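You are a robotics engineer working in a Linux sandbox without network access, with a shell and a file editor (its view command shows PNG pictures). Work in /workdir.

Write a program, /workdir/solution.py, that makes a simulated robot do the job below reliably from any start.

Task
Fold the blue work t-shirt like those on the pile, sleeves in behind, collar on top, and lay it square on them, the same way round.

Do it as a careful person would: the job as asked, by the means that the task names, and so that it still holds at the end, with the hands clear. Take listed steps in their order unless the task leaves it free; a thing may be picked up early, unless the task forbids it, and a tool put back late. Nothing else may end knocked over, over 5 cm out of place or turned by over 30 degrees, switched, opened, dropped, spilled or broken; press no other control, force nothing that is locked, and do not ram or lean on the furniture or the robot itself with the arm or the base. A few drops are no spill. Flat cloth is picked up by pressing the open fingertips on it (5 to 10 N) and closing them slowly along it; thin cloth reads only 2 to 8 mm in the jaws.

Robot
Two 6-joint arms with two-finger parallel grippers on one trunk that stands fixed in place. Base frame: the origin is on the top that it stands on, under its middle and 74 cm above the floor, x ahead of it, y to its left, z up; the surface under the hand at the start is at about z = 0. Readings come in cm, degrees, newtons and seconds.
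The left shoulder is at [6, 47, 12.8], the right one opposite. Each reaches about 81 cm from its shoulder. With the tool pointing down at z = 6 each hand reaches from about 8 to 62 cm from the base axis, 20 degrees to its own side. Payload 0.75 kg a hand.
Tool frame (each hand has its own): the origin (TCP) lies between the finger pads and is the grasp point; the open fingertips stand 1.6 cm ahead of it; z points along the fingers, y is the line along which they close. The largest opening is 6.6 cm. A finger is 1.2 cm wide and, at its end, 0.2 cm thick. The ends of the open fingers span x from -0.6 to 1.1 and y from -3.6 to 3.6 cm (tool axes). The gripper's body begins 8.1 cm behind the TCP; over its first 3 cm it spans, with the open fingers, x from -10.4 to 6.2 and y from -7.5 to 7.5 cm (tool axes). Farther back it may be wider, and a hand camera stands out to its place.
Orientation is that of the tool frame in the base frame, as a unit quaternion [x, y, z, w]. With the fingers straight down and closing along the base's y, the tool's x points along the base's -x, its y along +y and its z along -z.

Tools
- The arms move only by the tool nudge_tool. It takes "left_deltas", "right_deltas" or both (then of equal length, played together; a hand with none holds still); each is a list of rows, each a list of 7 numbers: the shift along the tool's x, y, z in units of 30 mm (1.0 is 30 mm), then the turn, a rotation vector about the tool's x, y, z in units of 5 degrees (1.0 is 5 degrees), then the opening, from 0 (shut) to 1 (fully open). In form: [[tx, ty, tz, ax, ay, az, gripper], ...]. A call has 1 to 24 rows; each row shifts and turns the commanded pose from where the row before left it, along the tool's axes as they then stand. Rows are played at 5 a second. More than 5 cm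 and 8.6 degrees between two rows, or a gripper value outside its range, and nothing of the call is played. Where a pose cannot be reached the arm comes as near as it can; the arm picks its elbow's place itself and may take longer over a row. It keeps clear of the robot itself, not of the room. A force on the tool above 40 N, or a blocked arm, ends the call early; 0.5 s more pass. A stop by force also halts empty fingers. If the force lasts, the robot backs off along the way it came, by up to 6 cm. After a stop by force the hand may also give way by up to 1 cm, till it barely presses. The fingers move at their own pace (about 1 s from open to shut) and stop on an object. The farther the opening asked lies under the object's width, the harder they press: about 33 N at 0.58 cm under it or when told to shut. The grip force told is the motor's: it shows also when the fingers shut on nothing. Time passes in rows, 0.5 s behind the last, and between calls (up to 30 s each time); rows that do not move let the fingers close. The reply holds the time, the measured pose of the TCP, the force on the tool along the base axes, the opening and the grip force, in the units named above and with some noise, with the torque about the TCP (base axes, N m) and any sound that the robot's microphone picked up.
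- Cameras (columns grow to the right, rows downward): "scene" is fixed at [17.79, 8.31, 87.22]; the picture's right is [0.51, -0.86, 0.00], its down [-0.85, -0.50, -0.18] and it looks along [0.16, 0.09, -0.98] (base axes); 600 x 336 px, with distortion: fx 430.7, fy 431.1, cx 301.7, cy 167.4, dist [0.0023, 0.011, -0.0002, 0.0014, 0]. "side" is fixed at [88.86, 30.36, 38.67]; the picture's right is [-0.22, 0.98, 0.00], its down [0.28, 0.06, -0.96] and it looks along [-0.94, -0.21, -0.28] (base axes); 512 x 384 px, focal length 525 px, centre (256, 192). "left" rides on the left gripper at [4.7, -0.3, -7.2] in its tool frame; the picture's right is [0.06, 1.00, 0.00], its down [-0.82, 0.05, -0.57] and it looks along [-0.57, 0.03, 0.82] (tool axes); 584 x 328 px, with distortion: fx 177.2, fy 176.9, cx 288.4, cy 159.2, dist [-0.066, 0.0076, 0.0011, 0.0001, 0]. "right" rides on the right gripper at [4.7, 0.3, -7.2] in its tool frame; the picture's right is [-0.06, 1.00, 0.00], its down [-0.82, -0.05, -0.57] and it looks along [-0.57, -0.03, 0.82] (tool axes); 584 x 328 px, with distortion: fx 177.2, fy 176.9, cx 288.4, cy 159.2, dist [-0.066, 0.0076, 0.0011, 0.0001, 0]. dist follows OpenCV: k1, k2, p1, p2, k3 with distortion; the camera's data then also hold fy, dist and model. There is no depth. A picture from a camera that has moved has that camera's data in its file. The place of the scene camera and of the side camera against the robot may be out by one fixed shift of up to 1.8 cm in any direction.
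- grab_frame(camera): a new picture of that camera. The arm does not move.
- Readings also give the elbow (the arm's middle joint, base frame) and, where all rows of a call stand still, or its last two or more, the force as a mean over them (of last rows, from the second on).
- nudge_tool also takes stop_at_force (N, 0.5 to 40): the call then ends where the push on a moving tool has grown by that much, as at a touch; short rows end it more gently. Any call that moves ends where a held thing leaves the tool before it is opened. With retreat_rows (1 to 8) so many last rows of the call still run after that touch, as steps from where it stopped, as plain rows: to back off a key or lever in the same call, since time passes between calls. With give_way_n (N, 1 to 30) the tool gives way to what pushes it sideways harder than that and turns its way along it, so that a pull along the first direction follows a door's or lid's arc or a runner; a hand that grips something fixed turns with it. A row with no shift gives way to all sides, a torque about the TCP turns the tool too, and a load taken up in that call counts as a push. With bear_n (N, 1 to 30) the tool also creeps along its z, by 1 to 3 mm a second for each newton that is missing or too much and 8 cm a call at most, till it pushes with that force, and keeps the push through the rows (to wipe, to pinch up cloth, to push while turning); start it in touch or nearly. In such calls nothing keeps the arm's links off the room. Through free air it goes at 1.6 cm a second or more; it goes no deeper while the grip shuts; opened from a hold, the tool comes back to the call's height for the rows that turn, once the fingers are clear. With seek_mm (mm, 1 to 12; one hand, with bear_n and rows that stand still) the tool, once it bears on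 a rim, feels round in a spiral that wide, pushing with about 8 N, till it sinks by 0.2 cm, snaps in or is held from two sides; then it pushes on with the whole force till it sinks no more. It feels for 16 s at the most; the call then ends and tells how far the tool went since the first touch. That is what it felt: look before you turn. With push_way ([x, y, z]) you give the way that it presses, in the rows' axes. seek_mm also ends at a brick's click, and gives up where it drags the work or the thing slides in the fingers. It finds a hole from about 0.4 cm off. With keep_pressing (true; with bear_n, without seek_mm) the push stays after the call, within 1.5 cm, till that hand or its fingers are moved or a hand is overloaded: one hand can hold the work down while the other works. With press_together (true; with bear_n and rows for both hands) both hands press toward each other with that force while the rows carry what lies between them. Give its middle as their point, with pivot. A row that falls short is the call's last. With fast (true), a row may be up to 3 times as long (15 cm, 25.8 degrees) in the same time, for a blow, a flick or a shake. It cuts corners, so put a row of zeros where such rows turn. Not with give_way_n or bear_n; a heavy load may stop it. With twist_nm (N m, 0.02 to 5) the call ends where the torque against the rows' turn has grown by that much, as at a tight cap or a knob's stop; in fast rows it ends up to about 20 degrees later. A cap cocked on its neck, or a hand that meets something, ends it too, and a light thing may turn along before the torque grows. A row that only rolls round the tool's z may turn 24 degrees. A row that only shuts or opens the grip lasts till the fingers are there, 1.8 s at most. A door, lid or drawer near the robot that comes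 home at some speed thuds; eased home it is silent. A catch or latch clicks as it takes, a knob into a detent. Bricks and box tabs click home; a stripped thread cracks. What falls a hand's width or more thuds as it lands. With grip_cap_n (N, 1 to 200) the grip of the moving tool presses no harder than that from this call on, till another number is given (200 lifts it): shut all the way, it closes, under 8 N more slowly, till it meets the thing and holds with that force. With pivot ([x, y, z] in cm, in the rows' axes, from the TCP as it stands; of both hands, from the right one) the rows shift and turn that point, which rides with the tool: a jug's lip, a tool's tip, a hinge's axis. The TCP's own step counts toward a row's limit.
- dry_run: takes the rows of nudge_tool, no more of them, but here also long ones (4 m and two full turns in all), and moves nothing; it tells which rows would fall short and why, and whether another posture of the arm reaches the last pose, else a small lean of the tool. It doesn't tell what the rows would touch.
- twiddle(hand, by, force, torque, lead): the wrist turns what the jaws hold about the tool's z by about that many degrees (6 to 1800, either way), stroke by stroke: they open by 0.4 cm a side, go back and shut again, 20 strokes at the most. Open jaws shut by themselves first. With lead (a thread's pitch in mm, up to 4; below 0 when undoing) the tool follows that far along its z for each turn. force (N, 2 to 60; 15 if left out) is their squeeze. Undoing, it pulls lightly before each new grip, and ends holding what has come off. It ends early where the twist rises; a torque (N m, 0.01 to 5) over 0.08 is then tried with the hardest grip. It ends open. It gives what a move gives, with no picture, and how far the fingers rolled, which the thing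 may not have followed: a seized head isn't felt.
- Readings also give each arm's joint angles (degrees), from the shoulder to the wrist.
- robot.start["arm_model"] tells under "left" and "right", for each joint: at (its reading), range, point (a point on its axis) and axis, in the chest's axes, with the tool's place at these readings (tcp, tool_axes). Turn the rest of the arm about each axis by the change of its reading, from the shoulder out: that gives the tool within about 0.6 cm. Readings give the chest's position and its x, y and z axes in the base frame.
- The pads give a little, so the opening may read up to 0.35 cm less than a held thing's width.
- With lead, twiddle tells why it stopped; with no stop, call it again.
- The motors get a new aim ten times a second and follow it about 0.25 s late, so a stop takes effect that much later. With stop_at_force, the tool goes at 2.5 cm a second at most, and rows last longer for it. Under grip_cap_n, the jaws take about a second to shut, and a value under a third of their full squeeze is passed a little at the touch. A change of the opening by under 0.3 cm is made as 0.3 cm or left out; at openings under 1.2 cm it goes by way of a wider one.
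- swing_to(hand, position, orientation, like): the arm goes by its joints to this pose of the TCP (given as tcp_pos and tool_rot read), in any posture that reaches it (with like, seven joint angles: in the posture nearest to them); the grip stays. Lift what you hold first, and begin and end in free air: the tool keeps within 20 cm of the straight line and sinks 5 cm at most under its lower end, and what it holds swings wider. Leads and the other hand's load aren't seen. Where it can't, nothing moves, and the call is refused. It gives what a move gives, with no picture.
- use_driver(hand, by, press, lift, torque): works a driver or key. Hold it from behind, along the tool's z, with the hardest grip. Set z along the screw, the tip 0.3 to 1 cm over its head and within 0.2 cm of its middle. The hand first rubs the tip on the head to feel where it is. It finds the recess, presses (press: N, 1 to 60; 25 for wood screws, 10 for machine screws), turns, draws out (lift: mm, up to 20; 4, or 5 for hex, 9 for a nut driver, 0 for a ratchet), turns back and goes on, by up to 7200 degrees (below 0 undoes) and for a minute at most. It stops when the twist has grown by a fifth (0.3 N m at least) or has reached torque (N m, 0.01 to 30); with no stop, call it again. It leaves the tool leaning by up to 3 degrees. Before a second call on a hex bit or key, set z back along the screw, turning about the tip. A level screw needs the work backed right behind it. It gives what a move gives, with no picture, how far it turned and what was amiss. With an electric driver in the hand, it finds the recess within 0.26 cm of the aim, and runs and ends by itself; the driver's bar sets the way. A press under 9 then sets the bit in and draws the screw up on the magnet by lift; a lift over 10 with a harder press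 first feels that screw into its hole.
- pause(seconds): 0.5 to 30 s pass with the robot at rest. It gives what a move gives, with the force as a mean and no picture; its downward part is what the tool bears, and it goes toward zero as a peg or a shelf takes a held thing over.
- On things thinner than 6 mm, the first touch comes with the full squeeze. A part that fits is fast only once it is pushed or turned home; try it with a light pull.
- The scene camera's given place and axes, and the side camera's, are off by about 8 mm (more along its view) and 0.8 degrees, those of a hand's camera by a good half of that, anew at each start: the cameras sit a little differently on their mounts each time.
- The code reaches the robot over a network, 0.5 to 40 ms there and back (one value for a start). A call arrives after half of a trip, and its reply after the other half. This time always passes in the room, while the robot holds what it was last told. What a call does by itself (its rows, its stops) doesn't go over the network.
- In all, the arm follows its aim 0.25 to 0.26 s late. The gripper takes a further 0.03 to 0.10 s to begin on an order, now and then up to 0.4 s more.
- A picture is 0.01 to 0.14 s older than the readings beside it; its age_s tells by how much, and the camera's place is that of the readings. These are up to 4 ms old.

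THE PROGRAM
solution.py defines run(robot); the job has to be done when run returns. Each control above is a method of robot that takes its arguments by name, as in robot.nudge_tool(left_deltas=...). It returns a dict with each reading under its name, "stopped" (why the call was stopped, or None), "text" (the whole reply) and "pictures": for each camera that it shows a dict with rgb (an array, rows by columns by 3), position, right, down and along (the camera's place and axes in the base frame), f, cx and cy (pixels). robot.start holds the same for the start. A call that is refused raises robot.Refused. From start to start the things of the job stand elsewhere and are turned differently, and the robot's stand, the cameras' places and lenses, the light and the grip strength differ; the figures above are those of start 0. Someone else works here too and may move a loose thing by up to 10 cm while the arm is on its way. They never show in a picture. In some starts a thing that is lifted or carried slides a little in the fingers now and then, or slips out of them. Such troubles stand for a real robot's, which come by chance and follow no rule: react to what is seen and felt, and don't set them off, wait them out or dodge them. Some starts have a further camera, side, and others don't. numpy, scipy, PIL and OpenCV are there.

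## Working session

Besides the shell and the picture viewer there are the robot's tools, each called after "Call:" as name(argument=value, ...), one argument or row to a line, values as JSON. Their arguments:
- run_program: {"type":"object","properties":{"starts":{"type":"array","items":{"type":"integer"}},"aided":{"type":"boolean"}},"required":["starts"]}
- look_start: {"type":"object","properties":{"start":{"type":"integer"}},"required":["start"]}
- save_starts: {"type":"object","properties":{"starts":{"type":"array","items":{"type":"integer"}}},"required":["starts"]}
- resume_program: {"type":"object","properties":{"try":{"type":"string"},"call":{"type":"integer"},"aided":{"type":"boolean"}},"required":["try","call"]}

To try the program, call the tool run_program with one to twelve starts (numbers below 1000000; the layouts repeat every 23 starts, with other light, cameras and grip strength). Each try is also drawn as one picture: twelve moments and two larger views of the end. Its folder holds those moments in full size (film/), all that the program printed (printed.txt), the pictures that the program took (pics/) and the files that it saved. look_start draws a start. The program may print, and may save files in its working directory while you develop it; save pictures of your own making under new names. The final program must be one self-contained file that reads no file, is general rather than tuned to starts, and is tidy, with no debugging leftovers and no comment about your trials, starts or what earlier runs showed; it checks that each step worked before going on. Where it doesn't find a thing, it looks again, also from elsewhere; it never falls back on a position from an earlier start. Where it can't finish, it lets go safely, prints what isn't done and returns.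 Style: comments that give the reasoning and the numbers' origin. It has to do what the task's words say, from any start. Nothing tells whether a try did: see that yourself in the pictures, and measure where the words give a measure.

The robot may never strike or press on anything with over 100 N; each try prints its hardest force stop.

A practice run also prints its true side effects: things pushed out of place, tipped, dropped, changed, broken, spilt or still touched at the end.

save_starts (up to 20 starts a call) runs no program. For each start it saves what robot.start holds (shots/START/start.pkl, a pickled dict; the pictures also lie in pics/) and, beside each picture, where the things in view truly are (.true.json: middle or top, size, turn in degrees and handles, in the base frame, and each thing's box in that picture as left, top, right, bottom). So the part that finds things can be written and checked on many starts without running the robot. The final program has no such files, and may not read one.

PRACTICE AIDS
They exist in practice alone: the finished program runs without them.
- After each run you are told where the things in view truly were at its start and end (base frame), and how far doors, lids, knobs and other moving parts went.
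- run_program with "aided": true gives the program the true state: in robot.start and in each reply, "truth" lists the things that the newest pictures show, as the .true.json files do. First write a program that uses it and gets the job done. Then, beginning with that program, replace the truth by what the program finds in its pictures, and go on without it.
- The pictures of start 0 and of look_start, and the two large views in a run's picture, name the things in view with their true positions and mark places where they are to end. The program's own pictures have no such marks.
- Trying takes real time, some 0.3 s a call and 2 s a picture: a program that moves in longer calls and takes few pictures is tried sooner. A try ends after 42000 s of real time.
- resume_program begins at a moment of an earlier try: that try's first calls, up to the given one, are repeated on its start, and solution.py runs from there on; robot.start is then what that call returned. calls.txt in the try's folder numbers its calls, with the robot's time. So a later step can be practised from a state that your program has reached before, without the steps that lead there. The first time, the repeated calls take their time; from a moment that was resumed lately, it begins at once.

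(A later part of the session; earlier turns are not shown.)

```bash
cd /workdir; cat tools/ev.py | head -20; python3 tools/ev.py 013 14 0 1 2 3 4 5 7 9 10 14 16 19 | cut -c1-600; echo; python3 tools/ev.py 012 14 0 1 2 3 4 5 7 9 10 14 16 19 | cut -c1-600
```

```text
# ev.py run start... : compact log (events only, plus the move before each stop)
import sys,re
run=sys.argv[1]; n=int(sys.argv[2])
for st in sys.argv[3:]:
    L=[l.rstrip() for l in open(f'/workdir/runs/{run}_start{st}/log.txt') if '# truth' not in l]
    print('==',st); out=[]
    for i,l in enumerate(L):
        near=any('>>' in x or 'STOP' in x for x in L[i+1:i+1+n])
        if l.startswith('t=') and not near: continue
        if re.match(r'  # (\d+ (hang|up|above|reverse|down|stopped)$|pile|table)',l): continue
        l=re.sub(r' w=\d+','',l).replace('; the commanded pose is now the measured one','').replace('.0,',',').replace('.0]',']').replace(', ',',')
        print(l[:190])
== 0
  # corner [54.6,1.8,22.1] 0.73
  # 1 heap {} area 411 dots [[46,17.6],[52.6,5]]
  # 3 tail {} area 701 dots [[21.9,-16.2]]
  # span 75.4
t=40.5 n=6 P[51,42.7,15,-27.3] t0 e[-0.1,-0.1,-1.4] F[3,-1,-6] o3.0
t=41.6 n=3 P[30,50,40,-90] t4 e[0,0.3,-0.8] F[-1,-0,-5] o6.58
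  # 4 lobe {'pose': [49.37,33.55,33.51],'share': 0.66} area 1119 dots [[32.5,-9.9]]
t=46.7 n=18 P[32.5,-9.9,1.1,-27.5] t12 e[0.5,-0,1.2] F[5,-9,9] o0.26
t=49.0 n=9 P[46,16,54,-37.8] t73 e[0.4,0.2,-0.9] F[11,-9,13] o0.25 N[46,-12,54,41.2] t78 e[0.3,0.2,-1.1] F[13,11,13] o0.28
t=49.9 n=1 P[46,18,54,-37.8] t71 e[0.4,-0,-1] F[6,-5,1] o0.25 N[46,-14,54,41.2] t76 e[0.5,0.4,-1.4] F[3,4,-4] o0.28
t=50.6 n=1 P[46,20,54,-37.8] t70 e[0.5,-0.1,-1.3] F[3,-2,-6] o0.25 N[46,-16,54,41.2] t74 e[0.6,0.6,-1.3] F[2,2,-6] o0.28
t=51.5 n=1 P[46,22,54,-37.8] t68 e[0.2,-0.6,-1.2] F[-0,-2,-9] o0.25 N[46,-18,54,41.2] t72 e[0.3,1.1,-1.2] F[7,8,2] o0.28
t=52.2 n=1 P[46,24,54,-37.8] t66 e[-0.1,-1.8,-1.3] F[8,-11,3] o0.25 N[46,-20,54,41.2] t69 e[-0.2,2,-1.3] F[8,12,6] o0.29
  # span 40.2
t=54.7 n=10 P[25,21.6,77,-37.8] t116 e[-0.1,0.3,-0.6] F[2,-0,-2] o0.25 N[25,-17.6,77,41.2] t117 e[-0.1,0.3,-0.3] F[1,-1,-1] o0.28
t=58.9 n=18 P[64,29.6,14,-37.8] t22 e[-0.6,-1.4,-0.4] F[-18,4,-5] o0.25 N[58,-9.6,14,41.2] t32 e[-0.6,1,0.5] F[-2,1,3] o0.29
t=61.0 n=6 P[64,29.6,20,-37.8] t29 e[-0.1,0.2,-2] F[13,-2,-1] o2.95
t=62.4 n=4 P[30,50,40,-90] t4 e[-0.1,0.5,-0.3] F[5,1,8] o6.58
STOPPED no cloth where it should lie
  # 7 tail {} area 493 dots [[18.7,-14.2]]
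  # span 74.3
  # 8 lobe {'pose': [38.82,23.14,40.16],'share': 0.79} area 1366 dots [[25.1,-10.4]]
  # span 52.0
t=115.2 n=7 P[66,27.5,52,-36.1] t90 e[-0.2,-0.6,-0.7] F[-17,3,-12] o0.28 N[66,-23.5,52,39.7] t92 e[-0.3,1.1,-0.5] F[-18,-7,-14] o0.28
t=119.6 n=19 P[11,27.5,2.2,-36.1] t0 e[0.5,-0.6,0.4] F[3,-13,3] o0.28 N[8,-23.5,2.2,39.7] t0 e[0.7,0.6,0.3] F[2,11,2] o0.29
t=121.5 n=7 P[11,27.5,14.2,-36.1] t0 e[-0,0.3,-0.6] F[0,-1,-6] o2.98 N[8,-23.5,14.2,39.7] t0 e[0.2,-0.2,-0.9] F[0,1,-6] o2.99
t=122.8 n=4 P[30,50,40,-90] t4 e[-0.5,0.7,-0.5] F[-4,0,-9] o6.6 N[30,-50,40,90] t4 e[-0.5,0.5,-0.1] F[-5,0,-10] o6.6
  # 9 laid {'pose': [24.14,30.73,3.09],'turns': [4.81,-4.56],'length': 59.84,'shares': [0.91,0.98],'yellow': 9.56,'ink': [6.71,-18.82],'near': [-16.1,-17.6,-18.2,-20.8,-11.6],'far': [30.1,25
  # 9 tuck {'u': [-14.7,-14.2]} area 2693 dots [[9.8,23.3],[12.9,-25.3]]
t=132.3 n=15 P[9.8,23.3,1.3,-86.9] t0 e[0.4,-0.5,0.6] F[-1,3,20] o0.3 N[12.9,-25.3,1.3,93.1] t0 e[0.3,0.4,0.6] F[-2,-2,16] o0.25
t=135.0 n=11 P[46,26.6,54,-86.9] t65 e[0.3,0.7,-0.9] F[11,-6,14] o0.26 N[46,-22.6,54,93.1] t68 e[0,0.3,-0.5] F[9,5,10] o0.24
t=136.9 n=7 P[66,26.6,52,-86.9] t91 e[0.1,0.4,-0.4] F[-12,3,-7] o0.26 N[66,-22.6,52,93.1] t94 e[0.1,0.5,-0.4] F[-18,-8,-12] o0.24
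t=141.0 n=18 P[13.5,26.6,2.2,-86.9] t0 e[0.3,0,-0.1] F[4,-9,0] o0.25 N[13.5,-22.6,2.2,93.1] t0 e[0.5,-0,-0.1] F[4,9,-0] o0.24
t=142.9 n=7 P[13.5,26.6,14.2,-86.9] t0 e[0,0.5,-0.6] F[-0,-1,-6] o2.95 N[13.5,-22.6,14.2,93.1] t0 e[0.3,-0.4,-0.6] F[-0,2,-6] o2.94
t=144.3 n=4 P[30,50,40,-90] t4 e[-0.8,0.5,-0.6] F[-5,-0,-9] o6.6 N[30,-50,40,90] t4 e[0.2,-0.3,-0.3] F[-5,0,-9] o6.6
  # 10 laid {'pose': [28.29,30.96,12.53],'turns': [9.7,3.02],'length': 57.76,'shares': [0.74,0.77],'yellow': 0,'ink': [],'near': [-15.8,-14.1,-19.3,-25.5,0],'far': [47.3,44.2,0]} area 2263 d
STOPPED the first side is not folded in
== 1
  # corner [48.4,-12.7,59.9] 0.73
  # 3 heap {} area 405 dots [[33.1,-6.2],[37.9,-26.3]]
  # 5 tail {} area 568 dots [[22.6,-9]]
  # span 75.2
  # 6 lobe {'pose': [42.53,23.29,42.99],'share': 0.76} area 1503 dots [[30.2,-11.5]]
t=68.0 n=10 P[46,16,54,-37.8] t74 e[0.7,-0.4,-1.3] F[9,-8,10] o0.23 N[46,-12,54,41.2] t78 e[0.4,1.1,-1.4] F[12,11,12] o0.35
t=68.7 n=1 P[46,18,54,-37.8] t72 e[0.7,-0.7,-1.3] F[7,-5,2] o0.23 N[46,-14,54,41.2] t76 e[0.6,1,-1] F[11,11,11] o0.35
t=69.6 n=1 P[46,20,54,-37.8] t69 e[0.6,-0.7,-1.3] F[6,-5,0] o0.23 N[46,-16,54,41.2] t74 e[0.5,0.9,-1] F[12,10,11] o0.35
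t=70.4 n=1 P[46,22,54,-37.8] t68 e[0.6,-0.6,-1.3] F[1,-2,-6] o0.23 N[46,-18,54,41.2] t72 e[0.6,0.9,-1.3] F[1,1,-6] o0.35
t=71.2 n=1 P[46,24,54,-37.8] t66 e[0.5,-0.5,-1] F[4,-3,-0] o0.23 N[46,-20,54,41.2] t69 e[0.6,1,-1.4] F[6,6,3] o0.35
t=71.9 n=1 P[46,26,54,-37.8] t65 e[0.4,-0.9,-1.2] F[1,-4,-7] o0.23 N[46,-22,54,41.2] t68 e[0.3,1.3,-0.9] F[12,11,12] o0.35
  # span 45.8
t=74.5 n=10 P[25,24.4,77,-37.8] t115 e[-0.1,-0.7,-0.5] F[4,-3,10] o0.23 N[25,-20.4,77,41.2] t116 e[0.1,0.7,-0.7] F[-0,0,-2] o0.35
t=78.7 n=18 P[64,32.4,14,-37.8] t20 e[-0.5,-1.1,-0.4] F[-18,4,-3] o0.23 N[58,-12.4,14,41.2] t27 e[-0.5,0.8,-0.2] F[-16,-10,-3] o0.35
t=80.8 n=6 P[64,32.4,20,-37.8] t27 e[0,0.1,-2.1] F[4,-0,-6] o2.93
t=82.2 n=4 P[30,50,40,-90] t4 e[0.3,0.1,0.2] F[6,-0,9] o6.6
  # 7 lobe {'pose': [24.18,8.47,89.41],'share': 0.84} area 1450 dots [[27.4,0.7]]
t=91.9 n=17 P[27.4,0.7,1,14] t0 e[0.4,-0.3,0.9] F[-2,1,11] o0.75
t=93.2 n=9 P[46,17.1,54,-36.7] t72 e[-18.2,-16.3,-39.8] F[0,-3,5] o0.0 N[46,-13.1,54,40.2] t76 e[11.6,1,-39.3] F[-9,-6,0] o0.35
    >> ['stopped in row 4 (right hand): the held thing left the tool']
STOPPED stopped in row 4 (right hand): the held thing left the tool
  # 9 tail {} area 650 dots [[27,-12.4]]
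  # span 75.3
  # 10 lobe {'pose': [47.57,21.07,29.38],'share': 0.55} area 1548 dots [[27.6,-10.6]]
  # span 50.5
  # 11 laid {'pose': [33.95,43.76,-0.32],'turns': [-4.34,-1.09],'length': 62.66,'shares': [0,0.48],'yellow': 0,'ink': [],'near': [0,-24.4,-25.2,-26.1,-26],'far': [48,48.1,48.2]} area 2343 do
  # 11 laid {'pose': [27.52,36.05,3.29],'turns': [-1.48,3.02],'length': 62.55,'shares': [0,0.62],'yellow': 0,'ink': [],'near': [-0,-20.9,-21.5,-21.7,-21.5],'far': [52.4,51.6,51]} area 2343 d
  # corner [10.2,27.6,176.3] 1.0
  # 11 heap {} area 2331 dots [[12,25.8],[57.4,25.9]]
t=168.0 n=9 N[32,-44,50,6.6] t31 e[-0.2,-0.1,-0.3] F[-5,-1,-14] o0.3
  # 13 tail {} area 794 dots [[22,-7.2]]
t=173.3 n=18 P[22,-7.2,1,-77.6] t0 e[-0,-0.6,0.9] F[1,-8,11] o0.44
t=175.9 n=10 P[36,22,52,-39.8] t52 e[0.1,-0,-0.8] F[0,-1,-6] o0.41 N[36,-32,52,26.6] t46 e[-0.1,-0.3,-0.6] F[-3,-1,-6] o0.3
t=176.6 n=1 P[36,24.2,52,-39.8] t50 e[-0.1,-0.3,-0.2] F[7,-7,10] o0.41 N[36,-34.2,52,26.6] t45 e[0.4,-0.2,-0.8] F[4,3,-0] o0.3
t=177.3 n=1 P[36,26.5,52,-39.8] t49 e[-0.1,-0.3,-0.3] F[8,-7,10] o0.41 N[36,-36.5,52,26.6] t44 e[0.2,-0,-0.5] F[8,3,13] o0.3
t=178.1 n=1 P[36,28.8,52,-39.8] t48 e[0.1,-0.2,-0.6] F[5,-5,6] o0.41 N[36,-38.8,52,26.6] t43 e[0.3,0.1,-0.9] F[1,1,-9] o0.3
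t=178.9 n=1 P[36,31,52,-39.8] t46 e[-0,-0.3,-0.7] F[4,-5,1] o0.42 N[36,-41,52,26.6] t42 e[0.2,0,-0.8] F[0,2,-9] o0.31
t=179.7 n=1 P[36,33.2,52,-39.8] t45 e[-0,-0.6,-0.6] F[6,-8,5] o0.42 N[36,-43.2,52,26.6] t42 e[0.3,0.5,-0.9] F[1,5,-5] o0.31
  # span 75.5
t=182.8 n=13 P[51,31.7,9,-39.8] t0 e[-0.4,-0.9,-0.1] F[-12,1,-1] o0.42 N[52,-43.7,9,26.6] t0 e[-0.8,0.6,-0.5] F[-13,2,-1] o0.31
t=184.5 n=6 P[51,31.7,15,-39.8] t0 e[-0,-0,-1.4] F[2,-1,-6] o3.02
t=185.6 n=3 P[30,50,40,-90] t4 e[0.2,0.3,-1] F[-0,0,-5] o6.6
  # 14 lobe {'pose': [44.78,20.3,39.17],'share': 0.82} area 1357 dots [[30.4,-14.1]]
STOPPED dev cap fold
== 2
t=2.5 n=6 P[30,50,40,-90] t4 e[0.1,0.1,-0.5] F[1,-0,-6] o6.61 N[30,-50,40,90] t4 e[0.2,-0.1,-0.2] F[0,1,-7] o6.61
t=5.6 n=8 P[8.1,10.3,2.3,-164.1] t0 e[0.4,0.2,-0.3] F[0,-2,5] o6.61
t=7.5 n=7 P[20.9,15.7,2.3,-169.3] t0 e[0.1,-0,-0.4] F[2,-8,-5] o6.61
t=9.8 n=9 P[30,50,40,-90] t4 e[-0,0.4,-0.2] F[-6,0,-11] o6.61
t=12.9 n=9 P[41,-2,2.3,-84.4] t5 e[0.2,0.3,-0.2] F[-4,4,2] o6.61
t=16.9 n=17 P[37.7,37.9,2.3,-90] t0 e[0.2,-0.2,-0.2] F[12,-5,-4] o6.61
t=18.9 n=7 P[30,50,40,-90] t4 e[0,0.2,-0.5] F[0,0,-7] o6.61
  # corner [26.5,-36.1,339.5] 0.8
  # 3 heap {} area 426 dots [[15.7,-12.9],[8.9,-25.2]]
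t=30.0 n=17 N[15.7,-12.9,1,146.6] t6 e[0.6,0.8,1] F[1,1,20] o0.8
t=31.7 n=4 N[15.7,-12.9,25,146.6] t0 e[0,-0.2,-7.1] F[1,3,3] o0.0
    >> ['stopped in row 4 (left hand): the held thing left the tool']
STOPPED stopped in row 4 (left hand): the held thing left the tool
  # corner [7.2,-28.5,248.4] 0.79
  # 4 heap {} area 426 dots [[15.6,-13.3],[9,-24.8]]
  # 6 tail {} area 711 dots [[29,-13.2]]
  # span 75.7
  # 7 lobe {'pose': [53.18,32.18,25.19],'share': 0.58} area 1420 dots [[30.1,5.2]]
  # span 67.4
  # 8 lobe {'pose': [32.23,25.63,49.44],'share': 0.23} area 1688 dots [[24.2,-24.7]]
  # span 45.7
  # 9 lobe {'pose': [23.83,9.61,85.44],'share': 0.59} area 1535 dots [[28.8,-2.5]]
  # span 61.7
  # 10 laid {'pose': [3.27,29.55,17.96],'turns': [10.39,10.81],'length': 61.38,'shares': [0.6,0.76],'yellow': 0,'ink': [],'near': [-0,-2,-8.1,-13.1,-9.8],'far': [25.1,22.7,24.5]} area 1834 d
  # 10 laid {'pose': [12.73,30.42,0.85],'turns': [5.61,-1.94],'length': 58.29,'shares': [0.79,0.72],'yellow': 0,'ink': [],'near': [-7.7,-7,-6.4,-6.1,-6],'far': [24,24.2,10.2]} area 1834 dots
  # corner [5.8,-28.6,270.1] 0.91
  # 10 heap {} area 1815 dots [[7.2,-26.4],[38.8,-11.5]]
  # 12 tail {} area 684 dots [[26.2,-15]]
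  # span 74.7
  # 13 lobe {'pose': [56.43,29.91,15.85],'share': 0.7} area 1160 dots [[34.7,1.7]]
t=178.1 n=17 P[34.7,1.7,1,-11.4] t0 e[0.9,0,1.1] F[5,-6,17] o0.15
t=180.5 n=9 P[46,22.6,54,-31.4] t67 e[0.2,-0.1,-1.3] F[10,-7,14] o0.15 N[46,-22.6,54,31.4] t68 e[0.6,0.7,-1.7] F[2,1,-3] o0.46
t=181.3 n=1 P[46,24.6,54,-31.4] t66 e[0.5,-0.2,-1.4] F[7,-4,3] o0.15 N[46,-24.6,54,31.4] t66 e[0.7,0.6,-1.4] F[2,1,-6] o0.46
t=182.0 n=1 P[46,26.6,54,-31.4] t65 e[0.2,-0.5,-1.1] F[11,-7,12] o0.15 N[46,-26.6,54,31.4] t65 e[0.6,0.6,-0.9] F[11,7,12] o0.46
t=183.0 n=1 P[46,28.6,54,-31.4] t64 e[0.1,-0.9,-1.4] F[-2,-2,-11] o0.15 N[46,-28.6,54,31.4] t63 e[0.4,0.9,-1.3] F[2,3,-5] o0.46
t=183.8 n=1 P[46,30.6,54,-31.4] t62 e[0.1,-1.8,-1.5] F[7,-8,2] o0.15 N[46,-30.6,54,31.4] t63 e[0.2,1.6,-1.1] F[4,8,0] o0.46
  # span 57.8
t=185.8 n=7 P[66,28.4,52,-31.4] t90 e[0,-1.2,-1.2] F[-19,4,-12] o0.15 N[66,-28.4,52,31.4] t90 e[-0.2,1.1,-1.1] F[-17,-2,-11] o0.46
t=190.2 n=19 P[11,28.4,2.2,-31.4] t0 e[0.4,-0.1,-0.3] F[2,-9,0] o0.15 N[8,-28.4,2.2,31.4] t0 e[-0.1,0.7,0.1] F[3,11,0] o0.42
t=192.1 n=7 P[11,28.4,14.2,-31.4] t0 e[-0,0.4,-1] F[0,-0,-6] o2.96 N[8,-28.4,14.2,31.4] t0 e[-0.1,0.1,-0.6] F[0,2,-7] o2.93
t=193.5 n=4 P[30,50,40,-90] t4 e[-0.6,0.1,-0.9] F[-5,-0,-9] o6.57 N[30,-50,40,90] t4 e[-0.4,-0.1,-0.5] F[-5,0,-8] o6.61
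  # 14 laid {'pose': [28.87,32.43,-7.33],'turns': [-6.6,0.07],'length': 65.66,'shares': [0.88,0.78],'yellow': 0,'ink': [],'near': [-15.1,-17.4,-16.4,-16.1,-16.3],'far': [23.5,20,23.6]} area 
  # 14 laid {'pose': [13.43,33.23,19.85],'turns': [14.95,19.86],'length': 66.37,'shares': [0.79,0.98],'yellow': 0,'ink': [],'near': [-11.4,-14,-17.2,-21.4,-19.7],'far': [21.9,23.3,23.4]} are
STOPPED dev cap fold
== 3
  # corner [9.1,-20.1,241.6] 0.73
  # 3 heap {} area 433 dots [[19.6,-5.6],[10.9,-17]]
  # 5 tail {} area 760 dots [[24.3,-11.6]]
  # span 74.5
  # 6 lobe {'pose': [34.86,12.97,46.14],'share': 0.98} area 1388 dots [[28.1,-4.4]]
  # span 55.7
  # 7 laid {'pose': [28.5,32.66,0.18],'turns': [4.2,2.21],'length': 66.74,'shares': [0.97,0.96],'yellow': 12.38,'ink': [0.25,-18.25],'near': [-20.7,-20.7,-21,-22,-23.1],'far': [24.8,24.5,23.
  # 7 tuck {'u': [-14.7,-14.2]} area 3049 dots [[13.8,26.5],[14.5,-31.7]]
  # 8 laid {'pose': [27.2,34.71,2.65],'turns': [4.54,5.66],'length': 66.5,'shares': [1,0.92],'yellow': 2.56,'ink': [2.67,-17.8],'near': [-15,-12.4,-11.5,-13,-15.2],'far': [23.4,22.6,23.1]} a
  # 8 tuck {'u': [14,13.8]} area 2489 dots [[41.4,30.3],[43.9,-28.5]]
  # 9 strip {'share': 0.96,'left': [-15.7,-13.3,-12.5,-13.7,-15.5],'right': [14.5,12.9,10.9,11.1,12.8]} area 1702 dots [[19.5,-2],[38.3,-1.1]]
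  # 11 packet {'pose': [14.38,-19.55,93.22],'left': [-11.7,-15.2,-19.6],'right': [10.6,13.1,16.2],'length': [38.2,39.5,40]} area 1138 dots []
   clipped N [59,0.7,46.9] [58.4,0.1,46.5]
t=172.2 n=28 P[59.2,19,41.9,-90.7] t64 e[-0.1,0,0.3] F[1,-0,3] o0.42 N[59,0.7,41.9,89.3] t88 e[0.2,0.1,-0.3] F[-1,0,1] o0.36
t=173.6 n=28 P[59.2,19,41.9,-90.7] t64 e[-0.1,0,0.1] F[3,-1,6] o0.42 N[59,0.7,41.9,89.3] t88 e[0.2,0.2,-0.6] F[6,5,4] o0.36
t=177.6 n=17 P[16.8,19.5,9.1,-90.7] t12 e[0.5,0.2,-0.3] F[5,-9,2] o0.41 N[16.5,1.2,9.1,89.3] t12 e[0.4,-0.1,-1.1] F[4,14,-1] o0.34
t=179.6 n=7 P[16.8,19.5,21.1,-90.7] t12 e[0.1,0.2,-1] F[0,1,-6] o3.0 N[16.5,1.2,21.1,89.3] t12 e[0.2,-0,-1.6] F[2,2,-4] o2.94
t=181.1 n=5 P[30,50,40,-90] t4 e[-0.3,-0.1,-0] F[-6,-0,-10] o6.59 N[30,-50,40,90] t4 e[-0.4,0,-0.2] F[-5,0,-8] o6.57
  # 17 done {'pile': [36.41,10.1,-90.7]} area 1164 dots []
  # 18 end
t=184.4 n=10 P[37.7,-8.2,2.3,-90.7] t15 e[-0,0.1,0.1] F[2,-4,4] o6.59
t=186.5 n=8 P[39.5,7.9,2.3,-84.4] t0 e[-0.2,-0.2,-0.8] F[12,-18,2] o6.59
t=189.1 n=10 P[30,50,40,-90] t4 e[0.1,-0.1,-0.6] F[-0,0,-8] o6.59
t=191.9 n=7 P[53,34.4,2.3,17.2] t0 e[0.5,-0,5] F[-6,2,0] o6.59
    >> ['stopped in row 7 (right hand): the force on the tool passed its limit at 90 N (the readings are from after the stop)']
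STOPPED push stopped in row 7 (right hand): the force on the tool passed its limit at 90 N (the readings are from after the stop)
t=193.1 n=3 P[55.2,35.5,21,16.4] t4 e[0.1,-0.1,-1.2] F[-0,0,-6] o6.59
t=194.9 n=6 P[30,50,40,-90] t4 e[0.2,-0.1,-0.1] F[-1,-0,-7] o6.59 N[30,-50,40,90] t4 e[-0.3,-0.1,-0] F[-2,1,-2] o6.57
t=198.4 n=10 P[53,35.5,2.3,16.4] t0 e[0.3,0.1,5] F[-9,3,0] o6.59
    >> ['stopped in row 10 (right hand): the force on the tool passed its limit at 66 N (the readings are from after the stop)']
STOPPED push stopped in row 10 (right hand): the force on the tool passed its limit at 66 N (the readings are from after the stop)
t=199.7 n=3 P[55,36.8,21,16.4] t3 e[0.2,-0.1,-1.1] F[-0,0,-5] o6.59
t=201.5 n=6 P[30,50,40,-90] t4 e[0,0.2,-0.5] F[-1,-0,-8] o6.59 N[30,-50,40,90] t4 e[-0.3,-0.1,0] F[-0,1,-1] o6.57
t=205.0 n=10 P[53.5,35.4,2.3,15.1] t0 e[0.6,-0.1,4.9] F[-8,1,0] o6.59
    >> ['stopped in row 10 (right hand): the force on the tool passed its limit at 74 N (the readings are from after the stop)']
STOPPED push stopped in row 10 (right hand): the force on the tool passed its limit at 74 N (the readings are from after the stop)
== 4
  # corner [53.2,8,50] 0.68
  # 1 heap {} area 379 dots [[51.8,8.8],[40.2,16.2]]
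  # 3 tail {} area 457 dots [[21.1,-19.9]]
  # span 69.4
  # 4 lobe {'pose': [51.19,40.3,28.18],'share': 0.44} area 1068 dots [[31,-5.4]]
  # span 42.1
  # 5 lobe {'pose': [27.07,3.89,85.38],'share': 0.62} area 953 dots [[32.8,-8]]
  # span 64.9
  # 6 lobe {'pose': [32.8,32.8,48.04],'share': 0.22} area 1359 dots [[26.6,21.3]]
< truncated lines 188-886 >
...-21.8,12,51.3] t3 e[-0.3,1,0.2] F[-4,1,2] o0.26
t=176.5 n=6 P[62,33.8,18,-43.5] t19 e[0.3,0.1,-1.5] F[22,-6,4] o2.95
t=177.9 n=4 P[30,50,40,-90] t4 e[0.2,-0.4,0.1] F[4,-0,-1] o6.55
STOPPED no cloth where it should lie
  # 12 tail {} area 441 dots [[25.6,-8.1]]
  # span 75.2
  # 13 lobe {'pose': [30.98,25.28,48.78],'share': 0.95} area 1574 dots [[25,7.7]]
t=210.4 n=1 P[46,30,54,-26.6] t63 e[0.6,-0.5,-1] F[3,-2,-4] o0.29 N[46,-26,54,31] t65 e[0.5,1,-1.2] F[3,3,-4] o0.26
t=211.1 n=1 P[46,31.5,54,-26.6] t62 e[0.5,-1,-1.3] F[3,-3,-5] o0.29 N[46,-27.5,54,31] t64 e[0.3,1.1,-0.7] F[11,8,12] o0.26
  # span 56.9
t=213.0 n=7 P[66,30,52,-26.6] t90 e[-0.1,-0.7,-0.8] F[-17,4,-11] o0.29 N[66,-26,52,31] t92 e[0.1,0.7,-0.6] F[-16,-5,-10] o0.26
t=217.3 n=19 P[11,30,2.2,-26.6] t0 e[0.4,-0,-0] F[4,-9,0] o0.29 N[8,-26,2.2,31] t0 e[0.5,0.3,0] F[2,7,5] o0.26
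t=219.3 n=7 P[11,30,14.2,-26.6] t0 e[0.2,0.4,-0.8] F[-0,-1,-5] o2.98 N[8,-26,14.2,31] t0 e[0.3,-0.2,-0.8] F[-0,2,-4] o2.95
t=220.6 n=4 P[30,50,40,-90] t4 e[-0.1,0.2,-0.4] F[-4,1,-10] o6.6 N[30,-50,40,90] t4 e[-0.2,-0.3,-0.4] F[-4,0,-7] o6.6
  # 14 laid {'pose': [28.27,35.88,-1.1],'turns': [2.52,-1.97],'length': 60.27,'shares': [1,0.89],'yellow': 11.81,'ink': [1.25,-18.2],'near': [-19.1,-18.6,-19.3,-19.8,-21],'far': [24.7,23.8,2
  # 14 tuck {} area 2635 dots [[16.7,31.4],[16.6,-22.4]]
t=230.2 n=15 P[16.7,31.4,1.4,-91.1] t0 e[0.5,-0.3,0.3] F[-3,5,24] o0.31 N[16.6,-22.4,1.3,88.9] t0 e[0.6,0.5,0.6] F[-1,-3,22] o0.24
t=235.0 n=21 P[13.5,34,2.2,-91.1] t0 e[0.1,0.1,0.2] F[5,-6,3] o0.24 N[13.5,-25,2.2,88.9] t0 e[0.7,0.1,0] F[5,5,10] o0.24
t=236.9 n=7 P[13.5,34,14.2,-91.1] t0 e[0,0.2,-0.7] F[-1,-1,-6] o2.95 N[13.5,-25,14.2,88.9] t0 e[0.2,-0.4,-0.9] F[1,0,-6] o2.93
t=238.5 n=4 P[30,50,40,-90] t4 e[0.5,-0,-0.2] F[-6,-2,-11] o6.58 N[30,-50,40,90] t4 e[-0.6,0.1,0.1] F[-6,0,-8] o6.6
  # 15 laid {'pose': [23.66,35.92,-1.93],'turns': [0.32,1.98],'length': 63.02,'shares': [0.93,0.77],'yellow': 0,'ink': [],'near': [-11.6,-10.4,-9.8,-9,-9.2],'far': [23.7,22.9,22]} area 2167 
STOPPED the first side is not folded in
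== 14
t=12.5 n=8 P[40.3,2.4,2.3,-85.2] t0 e[0.1,-0,0.3] F[1,-1,4] o6.59
t=16.0 n=15 P[37.7,37.6,2.3,-90] t0 e[0.1,-0.2,-0.3] F[11,-6,-4] o6.59
t=17.9 n=7 P[30,50,40,-90] t4 e[0.1,-0.1,-0.5] F[-0,-0,-6] o6.59
  # corner [24.7,-37.6,327.3] 0.75
  # 3 heap {} area 424 dots [[19.1,-12.8],[9.6,-23.1]]
t=23.7 n=16 N[19.1,-12.8,1.1,126.3] t0 e[0.4,0.5,1.2] F[-1,-1,21] o0.45
t=25.0 n=4 N[19.1,-12.8,25,126.3] t0 e[0.2,-0,-1.1] F[1,2,-6] o0.43
t=28.9 n=17 N[27,-9,75,61.1] t118 e[-0,0.5,-0.5] F[-7,-9,-20] o0.42
t=31.2 n=9 N[34,-40,49,14] t31 e[-0.2,0.1,0] F[-3,-1,-8] o0.42
  # 4 tail {} area 236 dots [[24.8,-29]]
t=34.4 n=12 N[36,12,6,63] t32 e[0,-0.4,-0.4] F[-6,-14,0] o0.41
t=36.7 n=7 N[36,12,18,63] t42 e[0.2,-0.1,-2.4] F[10,18,-0] o3.01
STOPPED the tail is out of reach
t=38.2 n=5 N[36,12,18,63] t42 e[0.2,-0,-2.1] F[7,11,-1] o3.01
t=39.9 n=6 P[30,50,40,-90] t4 e[-0.1,-0.1,-0.1] F[1,-0,-1] o6.59 N[30,-50,40,90] t4 e[0.3,-0.1,-0.5] F[1,-1,-6] o6.57
  # corner [25.1,-36.1,276.6] 0.66
  # 5 heap {} area 599 dots [[36.7,8.6],[40.1,-24.1]]
t=45.4 n=18 N[36.7,8.6,1.1,92.3] t13 e[0.1,0.5,1.6] F[-7,-11,11] o0.76
t=46.7 n=4 N[36.7,8.6,25,92.3] t43 e[0.1,0.3,-2] F[9,16,1] o0.7
t=50.4 n=16 N[27,-9,75,61.1] t118 e[-0.2,0.4,-0.5] F[-1,-4,-3] o0.66
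t=52.7 n=9 N[34,-40,49,14] t31 e[-0.2,0.3,0] F[-5,-2,-12] o0.64
  # 6 tail {} area 282 dots [[30.4,-33.9]]
t=55.9 n=12 N[36,12,6,63] t32 e[0,-0.4,-0.3] F[-6,-14,2] o0.62
t=58.0 n=7 N[36,12,18,63] t42 e[0.2,-0.1,-2.4] F[6,11,-3] o2.93
STOPPED the tail is out of reach
t=59.5 n=5 N[36,12,18,63] t42 e[0.2,0.1,-2] F[5,10,-2] o2.93
t=61.2 n=6 P[30,50,40,-90] t4 e[-0.1,-0.1,-0] F[1,-1,0] o6.59 N[30,-50,40,90] t4 e[0.3,-0.2,-0.5] F[0,-0,-6] o6.59
  # corner [33.3,-34,334.8] 0.66
  # 7 heap {} area 738 dots [[34,-31.7],[36.8,11.2]]
t=65.9 n=14 N[34,-31.7,1.2,108] t0 e[0.4,0.2,0.8] F[-5,-3,11] o0.62
t=67.2 n=4 N[34,-31.7,25,108] t0 e[0.1,0.1,-0.9] F[0,0,-5] o0.55
t=71.5 n=19 N[27,-9,75,61.1] t118 e[-0.4,0.6,-0.4] F[-6,-8,-16] o0.49
t=73.9 n=9 N[34,-40,49,14] t31 e[-0.3,0,0.4] F[0,2,3] o0.48
  # 8 tail {} area 519 dots [[28.5,-18.9]]
t=77.1 n=12 N[36,12,6,63] t32 e[0,-0.4,-0.2] F[-4,-7,2] o0.48
t=79.4 n=7 N[36,12,18,63] t42 e[0.2,-0.1,-2.6] F[3,6,-5] o2.97
STOPPED the tail is out of reach
t=80.9 n=5 N[36,12,18,63] t42 e[0.2,0.1,-2] F[11,23,3] o2.97
t=82.6 n=6 P[30,50,40,-90] t4 e[-0.2,-0.1,-0] F[1,-0,-0] o6.59 N[30,-50,40,90] t4 e[0.1,0.3,-0.4] F[1,-1,-6] o6.59
  # corner [32.8,-33.3,295.8] 0.73
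  # 9 heap {} area 854 dots [[30.8,-28.5],[43.7,-24]]
t=88.0 n=15 N[30.8,-28.5,1.2,18.7] t0 e[0.4,0.5,0.6] F[-1,-0,12] o0.34
t=89.3 n=4 N[30.8,-28.5,25,18.7] t0 e[-0.1,0.2,-0.9] F[2,2,-5] o0.32
t=93.6 n=19 N[27,-9,75,61.1] t118 e[-0.4,0.5,-0.3] F[-2,-3,-4] o0.32
t=95.9 n=9 N[34,-40,49,14] t31 e[-0.3,0.1,0.1] F[-4,-0,-8] o0.31
  # 10 tail {} area 739 dots [[25.7,-6.8]]
t=105.8 n=18 P[25.7,-6.8,1,-69.9] t0 e[-0.3,-0.5,1.2] F[-4,4,13] o0.9
t=107.5 n=9 P[36,22,52,-39.8] t52 e[-8.6,-25,-33.6] F[1,1,0] o0.0 N[36,-32,52,26.6] t46 e[-2.2,-7,-2.8] F[-6,-2,-15] o0.31
    >> ['stopped in row 4 (right hand): the held thing left the tool']
STOPPED stopped in row 4 (right hand): the held thing left the tool
  # 11 tail {} area 681 dots [[24.1,-9.6]]
  # span 73.9
  # 12 lobe {'pose': [52.66,24.45,19.29],'share': 0.4} area 1384 dots [[30.4,5.9]]
  # span 70.4
t=149.8 n=6 P[51,29.2,15,-41.8] t0 e[-0.2,-0.2,-1.6] F[1,-2,-6] o3.0
t=150.8 n=3 P[30,50,40,-90] t4 e[0.6,0.2,-1] F[-2,-0,-5] o6.58
  # 13 lobe {'pose': [58.97,21.63,-1.67],'share': 0.34} area 1508 dots [[31.6,-26.5]]
   clipped P [31.6,-26.5,3.5] [31.4,-25.9,3.6]
   clipped P [31.6,-26.5,1] [31.2,-25.1,1.2]
   clipped P [31.6,-26.5,1] [31.2,-25.1,1.2]
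   clipped P [31.6,-26.5,1] [31.2,-25.1,1.2]
   clipped P [31.6,-26.5,1] [31.2,-25.1,1.2]
   clipped P [31.6,-26.5,1] [31.2,-25.1,1.2]
   clipped P [31.6,-26.5,1] [31.2,-25.1,1.2]
   clipped P [31.6,-26.5,1] [31.2,-25.1,1.2]
   clipped P [31.6,-26.5,1] [31.2,-25.1,1.2]
t=156.9 n=21 P[31.2,-25.1,1.2,-120.9] t60 e[-0.1,-0.4,1] F[-6,14,5] o0.18
t=158.0 n=10 P[36,9,52,-51.7] t65 e[-4.6,-33.8,-44.6] F[-8,24,-1] o0.18 N[36,-19,52,43] t54 e[16.1,-21.8,-39.9] F[1,1,4] o0.31
    >> ['stopped in row 3 (right hand): the force on the tool passed its limit at 47 N (the readings are from after the stop)']
STOPPED stopped in row 3 (right hand): the force on the tool passed its limit at 47 N (the readings are from after the stop)
  # 14 tail {} area 704 dots [[32.5,-7.9]]
  # span 74.3
  # 15 lobe {'pose': [30.44,10.71,60.51],'share': 0.87} area 1427 dots [[29.6,-28.6]]
   clipped P [29.6,-28.6,10] [29.3,-27.8,10]
   clipped P [29.6,-28.6,3.5] [29,-26.7,3.7]
   clipped P [29.6,-28.6,1] [28.8,-26.1,1.4]
   clipped P [29.6,-28.6,1] [28.8,-26.1,1.4]
   clipped P [29.6,-28.6,1] [28.8,-26.1,1.4]
   clipped P [29.6,-28.6,1] [28.8,-26.1,1.4]
   clipped P [29.6,-28.6,1] [28.8,-26.1,1.4]
   clipped P [29.6,-28.6,1] [28.8,-26.1,1.4]
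   clipped P [29.6,-28.6,1] [28.8,-26.1,1.4]
   clipped P [29.6,-28.6,1] [28.8,-26.1,1.4]
t=191.4 n=21 P[28.8,-26.1,1.4,-125.6] t62 e[0,-0.7,1.3] F[-1,6,6] o0.0
t=192.9 n=5 P[28.8,-26.1,3.4,-125.6] t58 e[0.1,-0.2,-0.4] F[-3,11,-1] o2.98
   clipped P [29.6,-28.6,10] [29.3,-27.8,10]
   clipped P [29.6,-28.6,3.3] [29,-26.7,3.5]
   clipped P [29.6,-28.6,0.8] [28.7,-25.8,1.2]
   clipped P [29.6,-28.6,0.8] [28.7,-25.8,1.2]
   clipped P [29.6,-28.6,0.8] [28.7,-25.8,1.2]
   clipped P [29.6,-28.6,0.8] [28.7,-25.8,1.2]
   clipped P [29.6,-28.6,0.8] [28.7,-25.8,1.2]
   clipped P [29.6,-28.6,0.8] [28.7,-25.8,1.2]
   clipped P [29.6,-28.6,0.8] [28.7,-25.8,1.2]
   clipped P [29.6,-28.6,0.8] [28.7,-25.8,1.2]
t=195.8 n=11 P[28.7,-25.8,1.2,-125.6] t59 e[-0.2,-0.6,1] F[0,-3,6] o0.0
t=197.7 n=5 P[28.7,-25.8,3.2,-125.6] t58 e[0.3,-0.4,-0.3] F[3,-8,-3] o2.95
STOPPED the pinch is empty
  # 16 tail {} area 692 dots [[37.1,-4]]
t=217.5 n=17 P[37.1,-4,1,-97.1] t3 e[-0,-0.9,1] F[-6,10,6] o0.0
t=219.0 n=5 P[37.1,-4,3,-97.1] t12 e[0.4,-0.5,-0.8] F[12,-20,-0] o3.0
t=222.5 n=11 P[37.1,-4,0.8,-97.1] t3 e[-0,-1,1.2] F[-4,6,7] o0.22
t=225.0 n=10 P[36,22,52,-39.8] t52 e[-0.1,0.5,-0.7] F[6,-5,12] o0.21 N[36,-32,52,26.6] t46 e[-0,-0.3,-0.3] F[-1,-0,3] o0.29
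t=225.7 n=1 P[36,24.2,52,-39.8] t50 e[0.1,0.5,-0.7] F[6,-7,12] o0.21 N[36,-34.2,52,26.6] t44 e[0.4,0,-0.7] F[1,1,-3] o0.29
t=226.4 n=1 P[36,26.5,52,-39.8] t49 e[0.1,0.5,-0.9] F[6,-4,5] o0.21 N[36,-36.5,52,26.6] t44 e[0.5,0.1,-0.7] F[6,2,6] o0.29
t=227.1 n=1 P[36,28.8,52,-39.8] t48 e[0.1,0.5,-0.9] F[6,-4,8] o0.21 N[36,-38.8,52,26.6] t43 e[0.5,0,-0.9] F[2,2,-8] o0.29
t=228.0 n=1 P[36,31,52,-39.8] t46 e[0.2,0.4,-1.3] F[3,-2,-4] o0.21 N[36,-41,52,26.6] t42 e[0.5,0.1,-0.9] F[3,3,-2] o0.29
t=228.9 n=1 P[36,33.2,52,-39.8] t45 e[0,0.4,-0.9] F[7,-7,9] o0.21 N[36,-43.2,52,26.6] t42 e[0.5,0.3,-0.8] F[4,4,1] o0.29
  # span 76.6
t=232.1 n=13 P[51,32.3,9,-39.8] t0 e[-0.5,-1.1,-0.7] F[-12,3,-0] o0.2 N[52,-44.3,9,26.6] t0 e[-0.5,0.5,-0.5] F[-13,1,-0] o0.29
t=233.8 n=6 P[51,32.3,15,-39.8] t0 e[-0.1,-0.6,-2.1] F[2,-1,-7] o3.0
t=234.8 n=3 P[30,50,40,-90] t4 e[0.5,0.6,-2.2] F[-1,-0,-6] o6.59
  # 17 lobe {'pose': [40.22,19.08,34.72],'share': 0.27} area 1683 dots [[31.1,-20]]
STOPPED dev cap fold
== 16
  # corner [50.5,16,48.4] 0.7
  # 1 heap {} area 425 dots [[35.6,25.6],[37.5,5.7]]
  # 2 tail {} area 871 dots [[39.4,-8]]
  # span 75.0
  # 3 lobe {'pose': [55.69,39.83,20.19],'share': 0.76} area 1488 dots [[33.3,-4.5]]
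  # span 55.2
  # 4 lobe {'pose': [31.76,19.87,67.59],'share': 0.62} area 1203 dots [[33.7,13.7]]
  # span 75.9
  # 5 lobe {'pose': [38.08,22.81,46.25],'share': 0.87} area 1509 dots [[29.5,-11.5]]
  # span 55.9
  # 6 lobe {'pose': [37.38,-1.18,112.3],'share': 0.73} area 940 dots [[29.2,13.6]]
t=114.5 n=1 P[36,29,52,-36.9] t47 e[0.3,0.3,-0.5] F[7,-6,15] o0.34 N[36,-20,52,46.4] t54 e[0.2,0.7,-0.4] F[8,8,12] o0.27
t=115.3 n=1 P[36,31.2,52,-36.9] t46 e[0.3,0.2,-0.5] F[6,-3,7] o0.34 N[36,-22.2,52,46.4] t52 e[0.4,0.7,-0.6] F[6,5,5] o0.27
t=116.0 n=1 P[36,33.5,52,-36.9] t45 e[0.4,0.4,-0.4] F[7,-4,10] o0.34 N[36,-24.5,52,46.4] t50 e[0.3,0.7,-0.8] F[3,2,-8] o0.27
t=116.8 n=1 P[36,35.7,52,-36.9] t44 e[0.5,0.3,-0.7] F[6,-4,7] o0.34 N[36,-26.7,52,46.4] t48 e[0.3,0.5,-0.4] F[5,5,5] o0.27
t=117.5 n=1 P[36,38,52,-36.9] t43 e[0.3,0.3,-0.6] F[4,-4,4] o0.34 N[36,-29,52,46.4] t48 e[0.2,0.6,-0.3] F[8,8,13] o0.27
t=118.3 n=1 P[36,40.2,52,-36.9] t42 e[0.3,-0,-0.9] F[3,-5,-4] o0.34 N[36,-31.2,52,46.4] t46 e[0.2,0.8,-0.6] F[7,7,6] o0.27
t=119.1 n=1 P[36,42.5,52,-36.9] t42 e[0.2,-0.4,-0.6] F[6,-7,6] o0.34 N[36,-33.5,52,46.4] t45 e[0.1,1.2,-0.8] F[-0,7,-8] o0.29
t=119.8 n=1 P[36,44.7,52,-36.9] t42 e[0.1,-1.1,-0.7] F[2,-10,-5] o0.34 N[36,-35.7,52,46.4] t44 e[0.1,1.8,-0.7] F[5,13,1] o0.29
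  # span 77.5
t=122.9 n=13 P[51,43.8,9,-36.9] t0 e[-0.8,-1.5,-0.3] F[-13,-4,-0] o0.32 N[52,-33.8,9,46.4] t0 e[-0.8,1.5,-0.1] F[-12,1,-1] o0.29
t=124.7 n=6 P[51,43.8,15,-36.9] t0 e[-0.2,-0.1,-1.6] F[2,1,-7] o3.02
t=125.8 n=3 P[30,50,40,-90] t4 e[0.4,0.4,-0.4] F[-2,-1,-7] o6.61
t=127.4 n=4 N[38,-25.8,4,33.6] t0 e[0.1,-0.2,-0.5] F[13,7,-3] o0.27
t=129.3 n=7 N[38,-25.8,16,33.6] t0 e[0,-0.2,-1] F[2,1,-6] o2.97
STOPPED no shoulder shows
  # corner [30.6,-15.8,264.4] 0.84
  # 8 heap {} area 1101 dots [[41.6,-25.2],[56.8,26.6]]
  # 9 tail {} area 572 dots [[29.7,-8.9]]
  # span 74.4
  # 10 lobe {'pose': [51.17,35.41,36.54],'share': 0.74} area 1089 dots [[37.8,-9.7]]
  # span 43.2
  # 11 lobe {'pose': [24.29,3.87,89.88],'share': 0.86} area 1296 dots [[27.4,-3.4]]
  # span 66.0
  # 12 lobe {'pose': [42.54,35.47,24.3],'share': 0.4} area 1347 dots [[30.9,21.1]]
  # span 74.8
  # 13 lobe {'pose': [57.44,36.61,28.2],'share': 0.89} area 947 dots [[39.2,12.2]]
t=237.7 n=16 P[39.2,12.2,1,-24.2] t0 e[0.2,-0,0.6] F[2,-1,10] o0.31
t=240.3 n=9 P[36,26.2,52,-34.7] t49 e[0.3,0.1,-1] F[-1,-0,-9] o0.29 N[36,-17.2,52,44.8] t56 e[-0.1,0.5,-0.8] F[5,4,6] o0.4
t=241.0 n=1 P[36,28.4,52,-34.7] t47 e[0.3,0.1,-0.7] F[6,-4,7] o0.29 N[36,-19.4,52,44.8] t54 e[0.2,0.6,-0.7] F[2,1,-2] o0.4
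t=241.8 n=1 P[36,30.7,52,-34.7] t46 e[0.3,0,-0.5] F[8,-6,13] o0.29 N[36,-21.7,52,44.8] t52 e[0.1,0.6,-0.5] F[6,7,8] o0.4
t=242.6 n=1 P[36,32.9,52,-34.7] t45 e[0.2,0,-0.5] F[6,-4,7] o0.29 N[36,-23.9,52,44.8] t50 e[0.1,0.6,-0.7] F[2,3,-3] o0.4
t=243.4 n=1 P[36,35.2,52,-34.7] t44 e[0.1,-0.2,-0.6] F[7,-6,8] o0.31 N[36,-26.2,52,44.8] t49 e[0.2,1.1,-0.9] F[2,5,-7] o0.4
t=244.1 n=1 P[36,37.4,52,-34.7] t44 e[0.1,-0.9,-0.8] F[4,-9,2] o0.34 N[36,-28.4,52,44.8] t47 e[-0.1,1.6,-0.8] F[0,8,-8] o0.41
  # span 63.4
t=247.3 n=13 P[51,36.7,9,-34.7] t0 e[-0.6,-1.2,-0.5] F[-13,0,0] o0.31 N[52,-26.7,9,44.8] t0 e[-0.9,1.2,-0.1] F[-14,-3,-1] o0.41
t=249.0 n=6 P[51,36.7,15,-34.7] t0 e[-0.2,-0.1,-1.7] F[1,0,-7] o3.01
t=250.1 n=3 P[30,50,40,-90] t4 e[0.1,0.4,-1] F[-1,-0,-7] o6.57
t=251.8 n=4 N[38,-18.7,4,41.5] t0 e[0.2,0.1,-0.7] F[12,10,-2] o0.4
t=253.7 n=7 N[38,-18.7,16,41.5] t0 e[0.1,-0,-1.1] F[1,1,-7] o3.01
STOPPED no shoulder shows
t=255.2 n=5 N[38,-18.7,16,41.5] t0 e[0.1,-0,-0.8] F[4,4,-2] o3.01
STOPPED dev cap fold
== 19
  # corner [30.6,-32,350.6] 0.68
  # 3 heap {} area 440 dots [[17.4,-10.7],[12.6,-23.6]]
  # 4 tail {} area 871 dots [[18.4,-14.1]]
  # span 74.1
  # 5 lobe {'pose': [37.11,12.36,39.96],'share': 0.93} area 1417 dots [[28.5,-4.1]]
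t=68.5 n=1 P[46,28,54,-28.8] t64 e[0.3,-1.1,-1.1] F[8,-5,6] o0.35 N[46,-28,54,28.8] t64 e[0.5,0.5,-0.5] F[3,3,0] o0.34
t=69.3 n=1 P[46,29.5,54,-28.8] t63 e[0.3,-1.5,-1.5] F[2,-4,-7] o0.35 N[46,-29.5,54,28.8] t63 e[0.4,0.8,-0.5] F[8,5,6] o0.34
  # span 56.7
t=71.2 n=7 P[66,27.9,52,-28.8] t91 e[-0.2,-0.8,-0.5] F[-10,3,-6] o0.34 N[66,-27.9,52,28.8] t91 e[-0.1,0.4,-0.8] F[-16,-5,-11] o0.34
t=75.5 n=19 P[11,27.9,2.2,-28.8] t0 e[0.9,-0.1,-0.1] F[4,-7,9] o0.34 N[8,-27.9,2.2,28.8] t0 e[0.5,0.4,0.2] F[2,6,6] o0.34
t=77.4 n=7 P[11,27.9,14.2,-28.8] t0 e[0.1,0.4,-0.8] F[1,-0,-6] o2.93 N[8,-27.9,14.2,28.8] t0 e[0.3,-0.1,-0.4] F[0,-0,-6] o2.93
t=78.8 n=4 P[30,50,40,-90] t4 e[-0.9,-0.2,-0.1] F[-5,1,-9] o6.59 N[30,-50,40,90] t4 e[-0.7,-0.1,-0.2] F[-4,-0,-8] o6.59
  # 6 laid {'pose': [29.33,33.12,-3.72],'turns': [0.63,-4.04],'length': 66.13,'shares': [0.98,0.98],'yellow': 13.44,'ink': [0.91,-18.18],'near': [-19.4,-19.4,-20.3,-21.7,-22.3],'far': [24.3,
  # 6 tuck {} area 2958 dots [[17.6,29.3],[14.7,-30.8]]
t=88.4 n=15 P[17.6,29.3,1.4,-93.7] t0 e[0.4,-0.4,0.5] F[-1,-2,18] o0.38 N[14.7,-30.8,1.4,86.3] t0 e[0.1,0.6,0.4] F[-2,1,12] o0.73
t=93.1 n=21 P[13.5,29.6,2.2,-93.7] t0 e[0.4,-0.1,0.1] F[5,-8,3] o0.39 N[13.5,-31,2.2,86.3] t0 e[0.4,0.1,0] F[4,5,3] o0.2
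t=95.0 n=7 P[13.5,29.6,14.2,-93.7] t0 e[-0.2,0.2,-1] F[2,-1,-6] o3.0 N[13.5,-31,14.2,86.3] t0 e[-0.1,-0.1,-0.3] F[-0,1,-6] o3.0
t=96.2 n=3 P[30,50,40,-90] t4 e[-0.6,-0.5,-0.7] F[-6,-1,-9] o6.58 N[30,-50,40,90] t4 e[-0.2,-0.1,-0.6] F[-5,0,-8] o6.59
  # 7 laid {'pose': [24.03,33.95,-0.5],'turns': [1.5,-0.14],'length': 66.73,'shares': [0.98,0.98],'yellow': 8.06,'ink': [1.9,-18.6],'near': [-10.4,-9.5,-9.7,-9.3,-9.7],'far': [23.7,23.8,23.4
STOPPED the first side is not folded in
```

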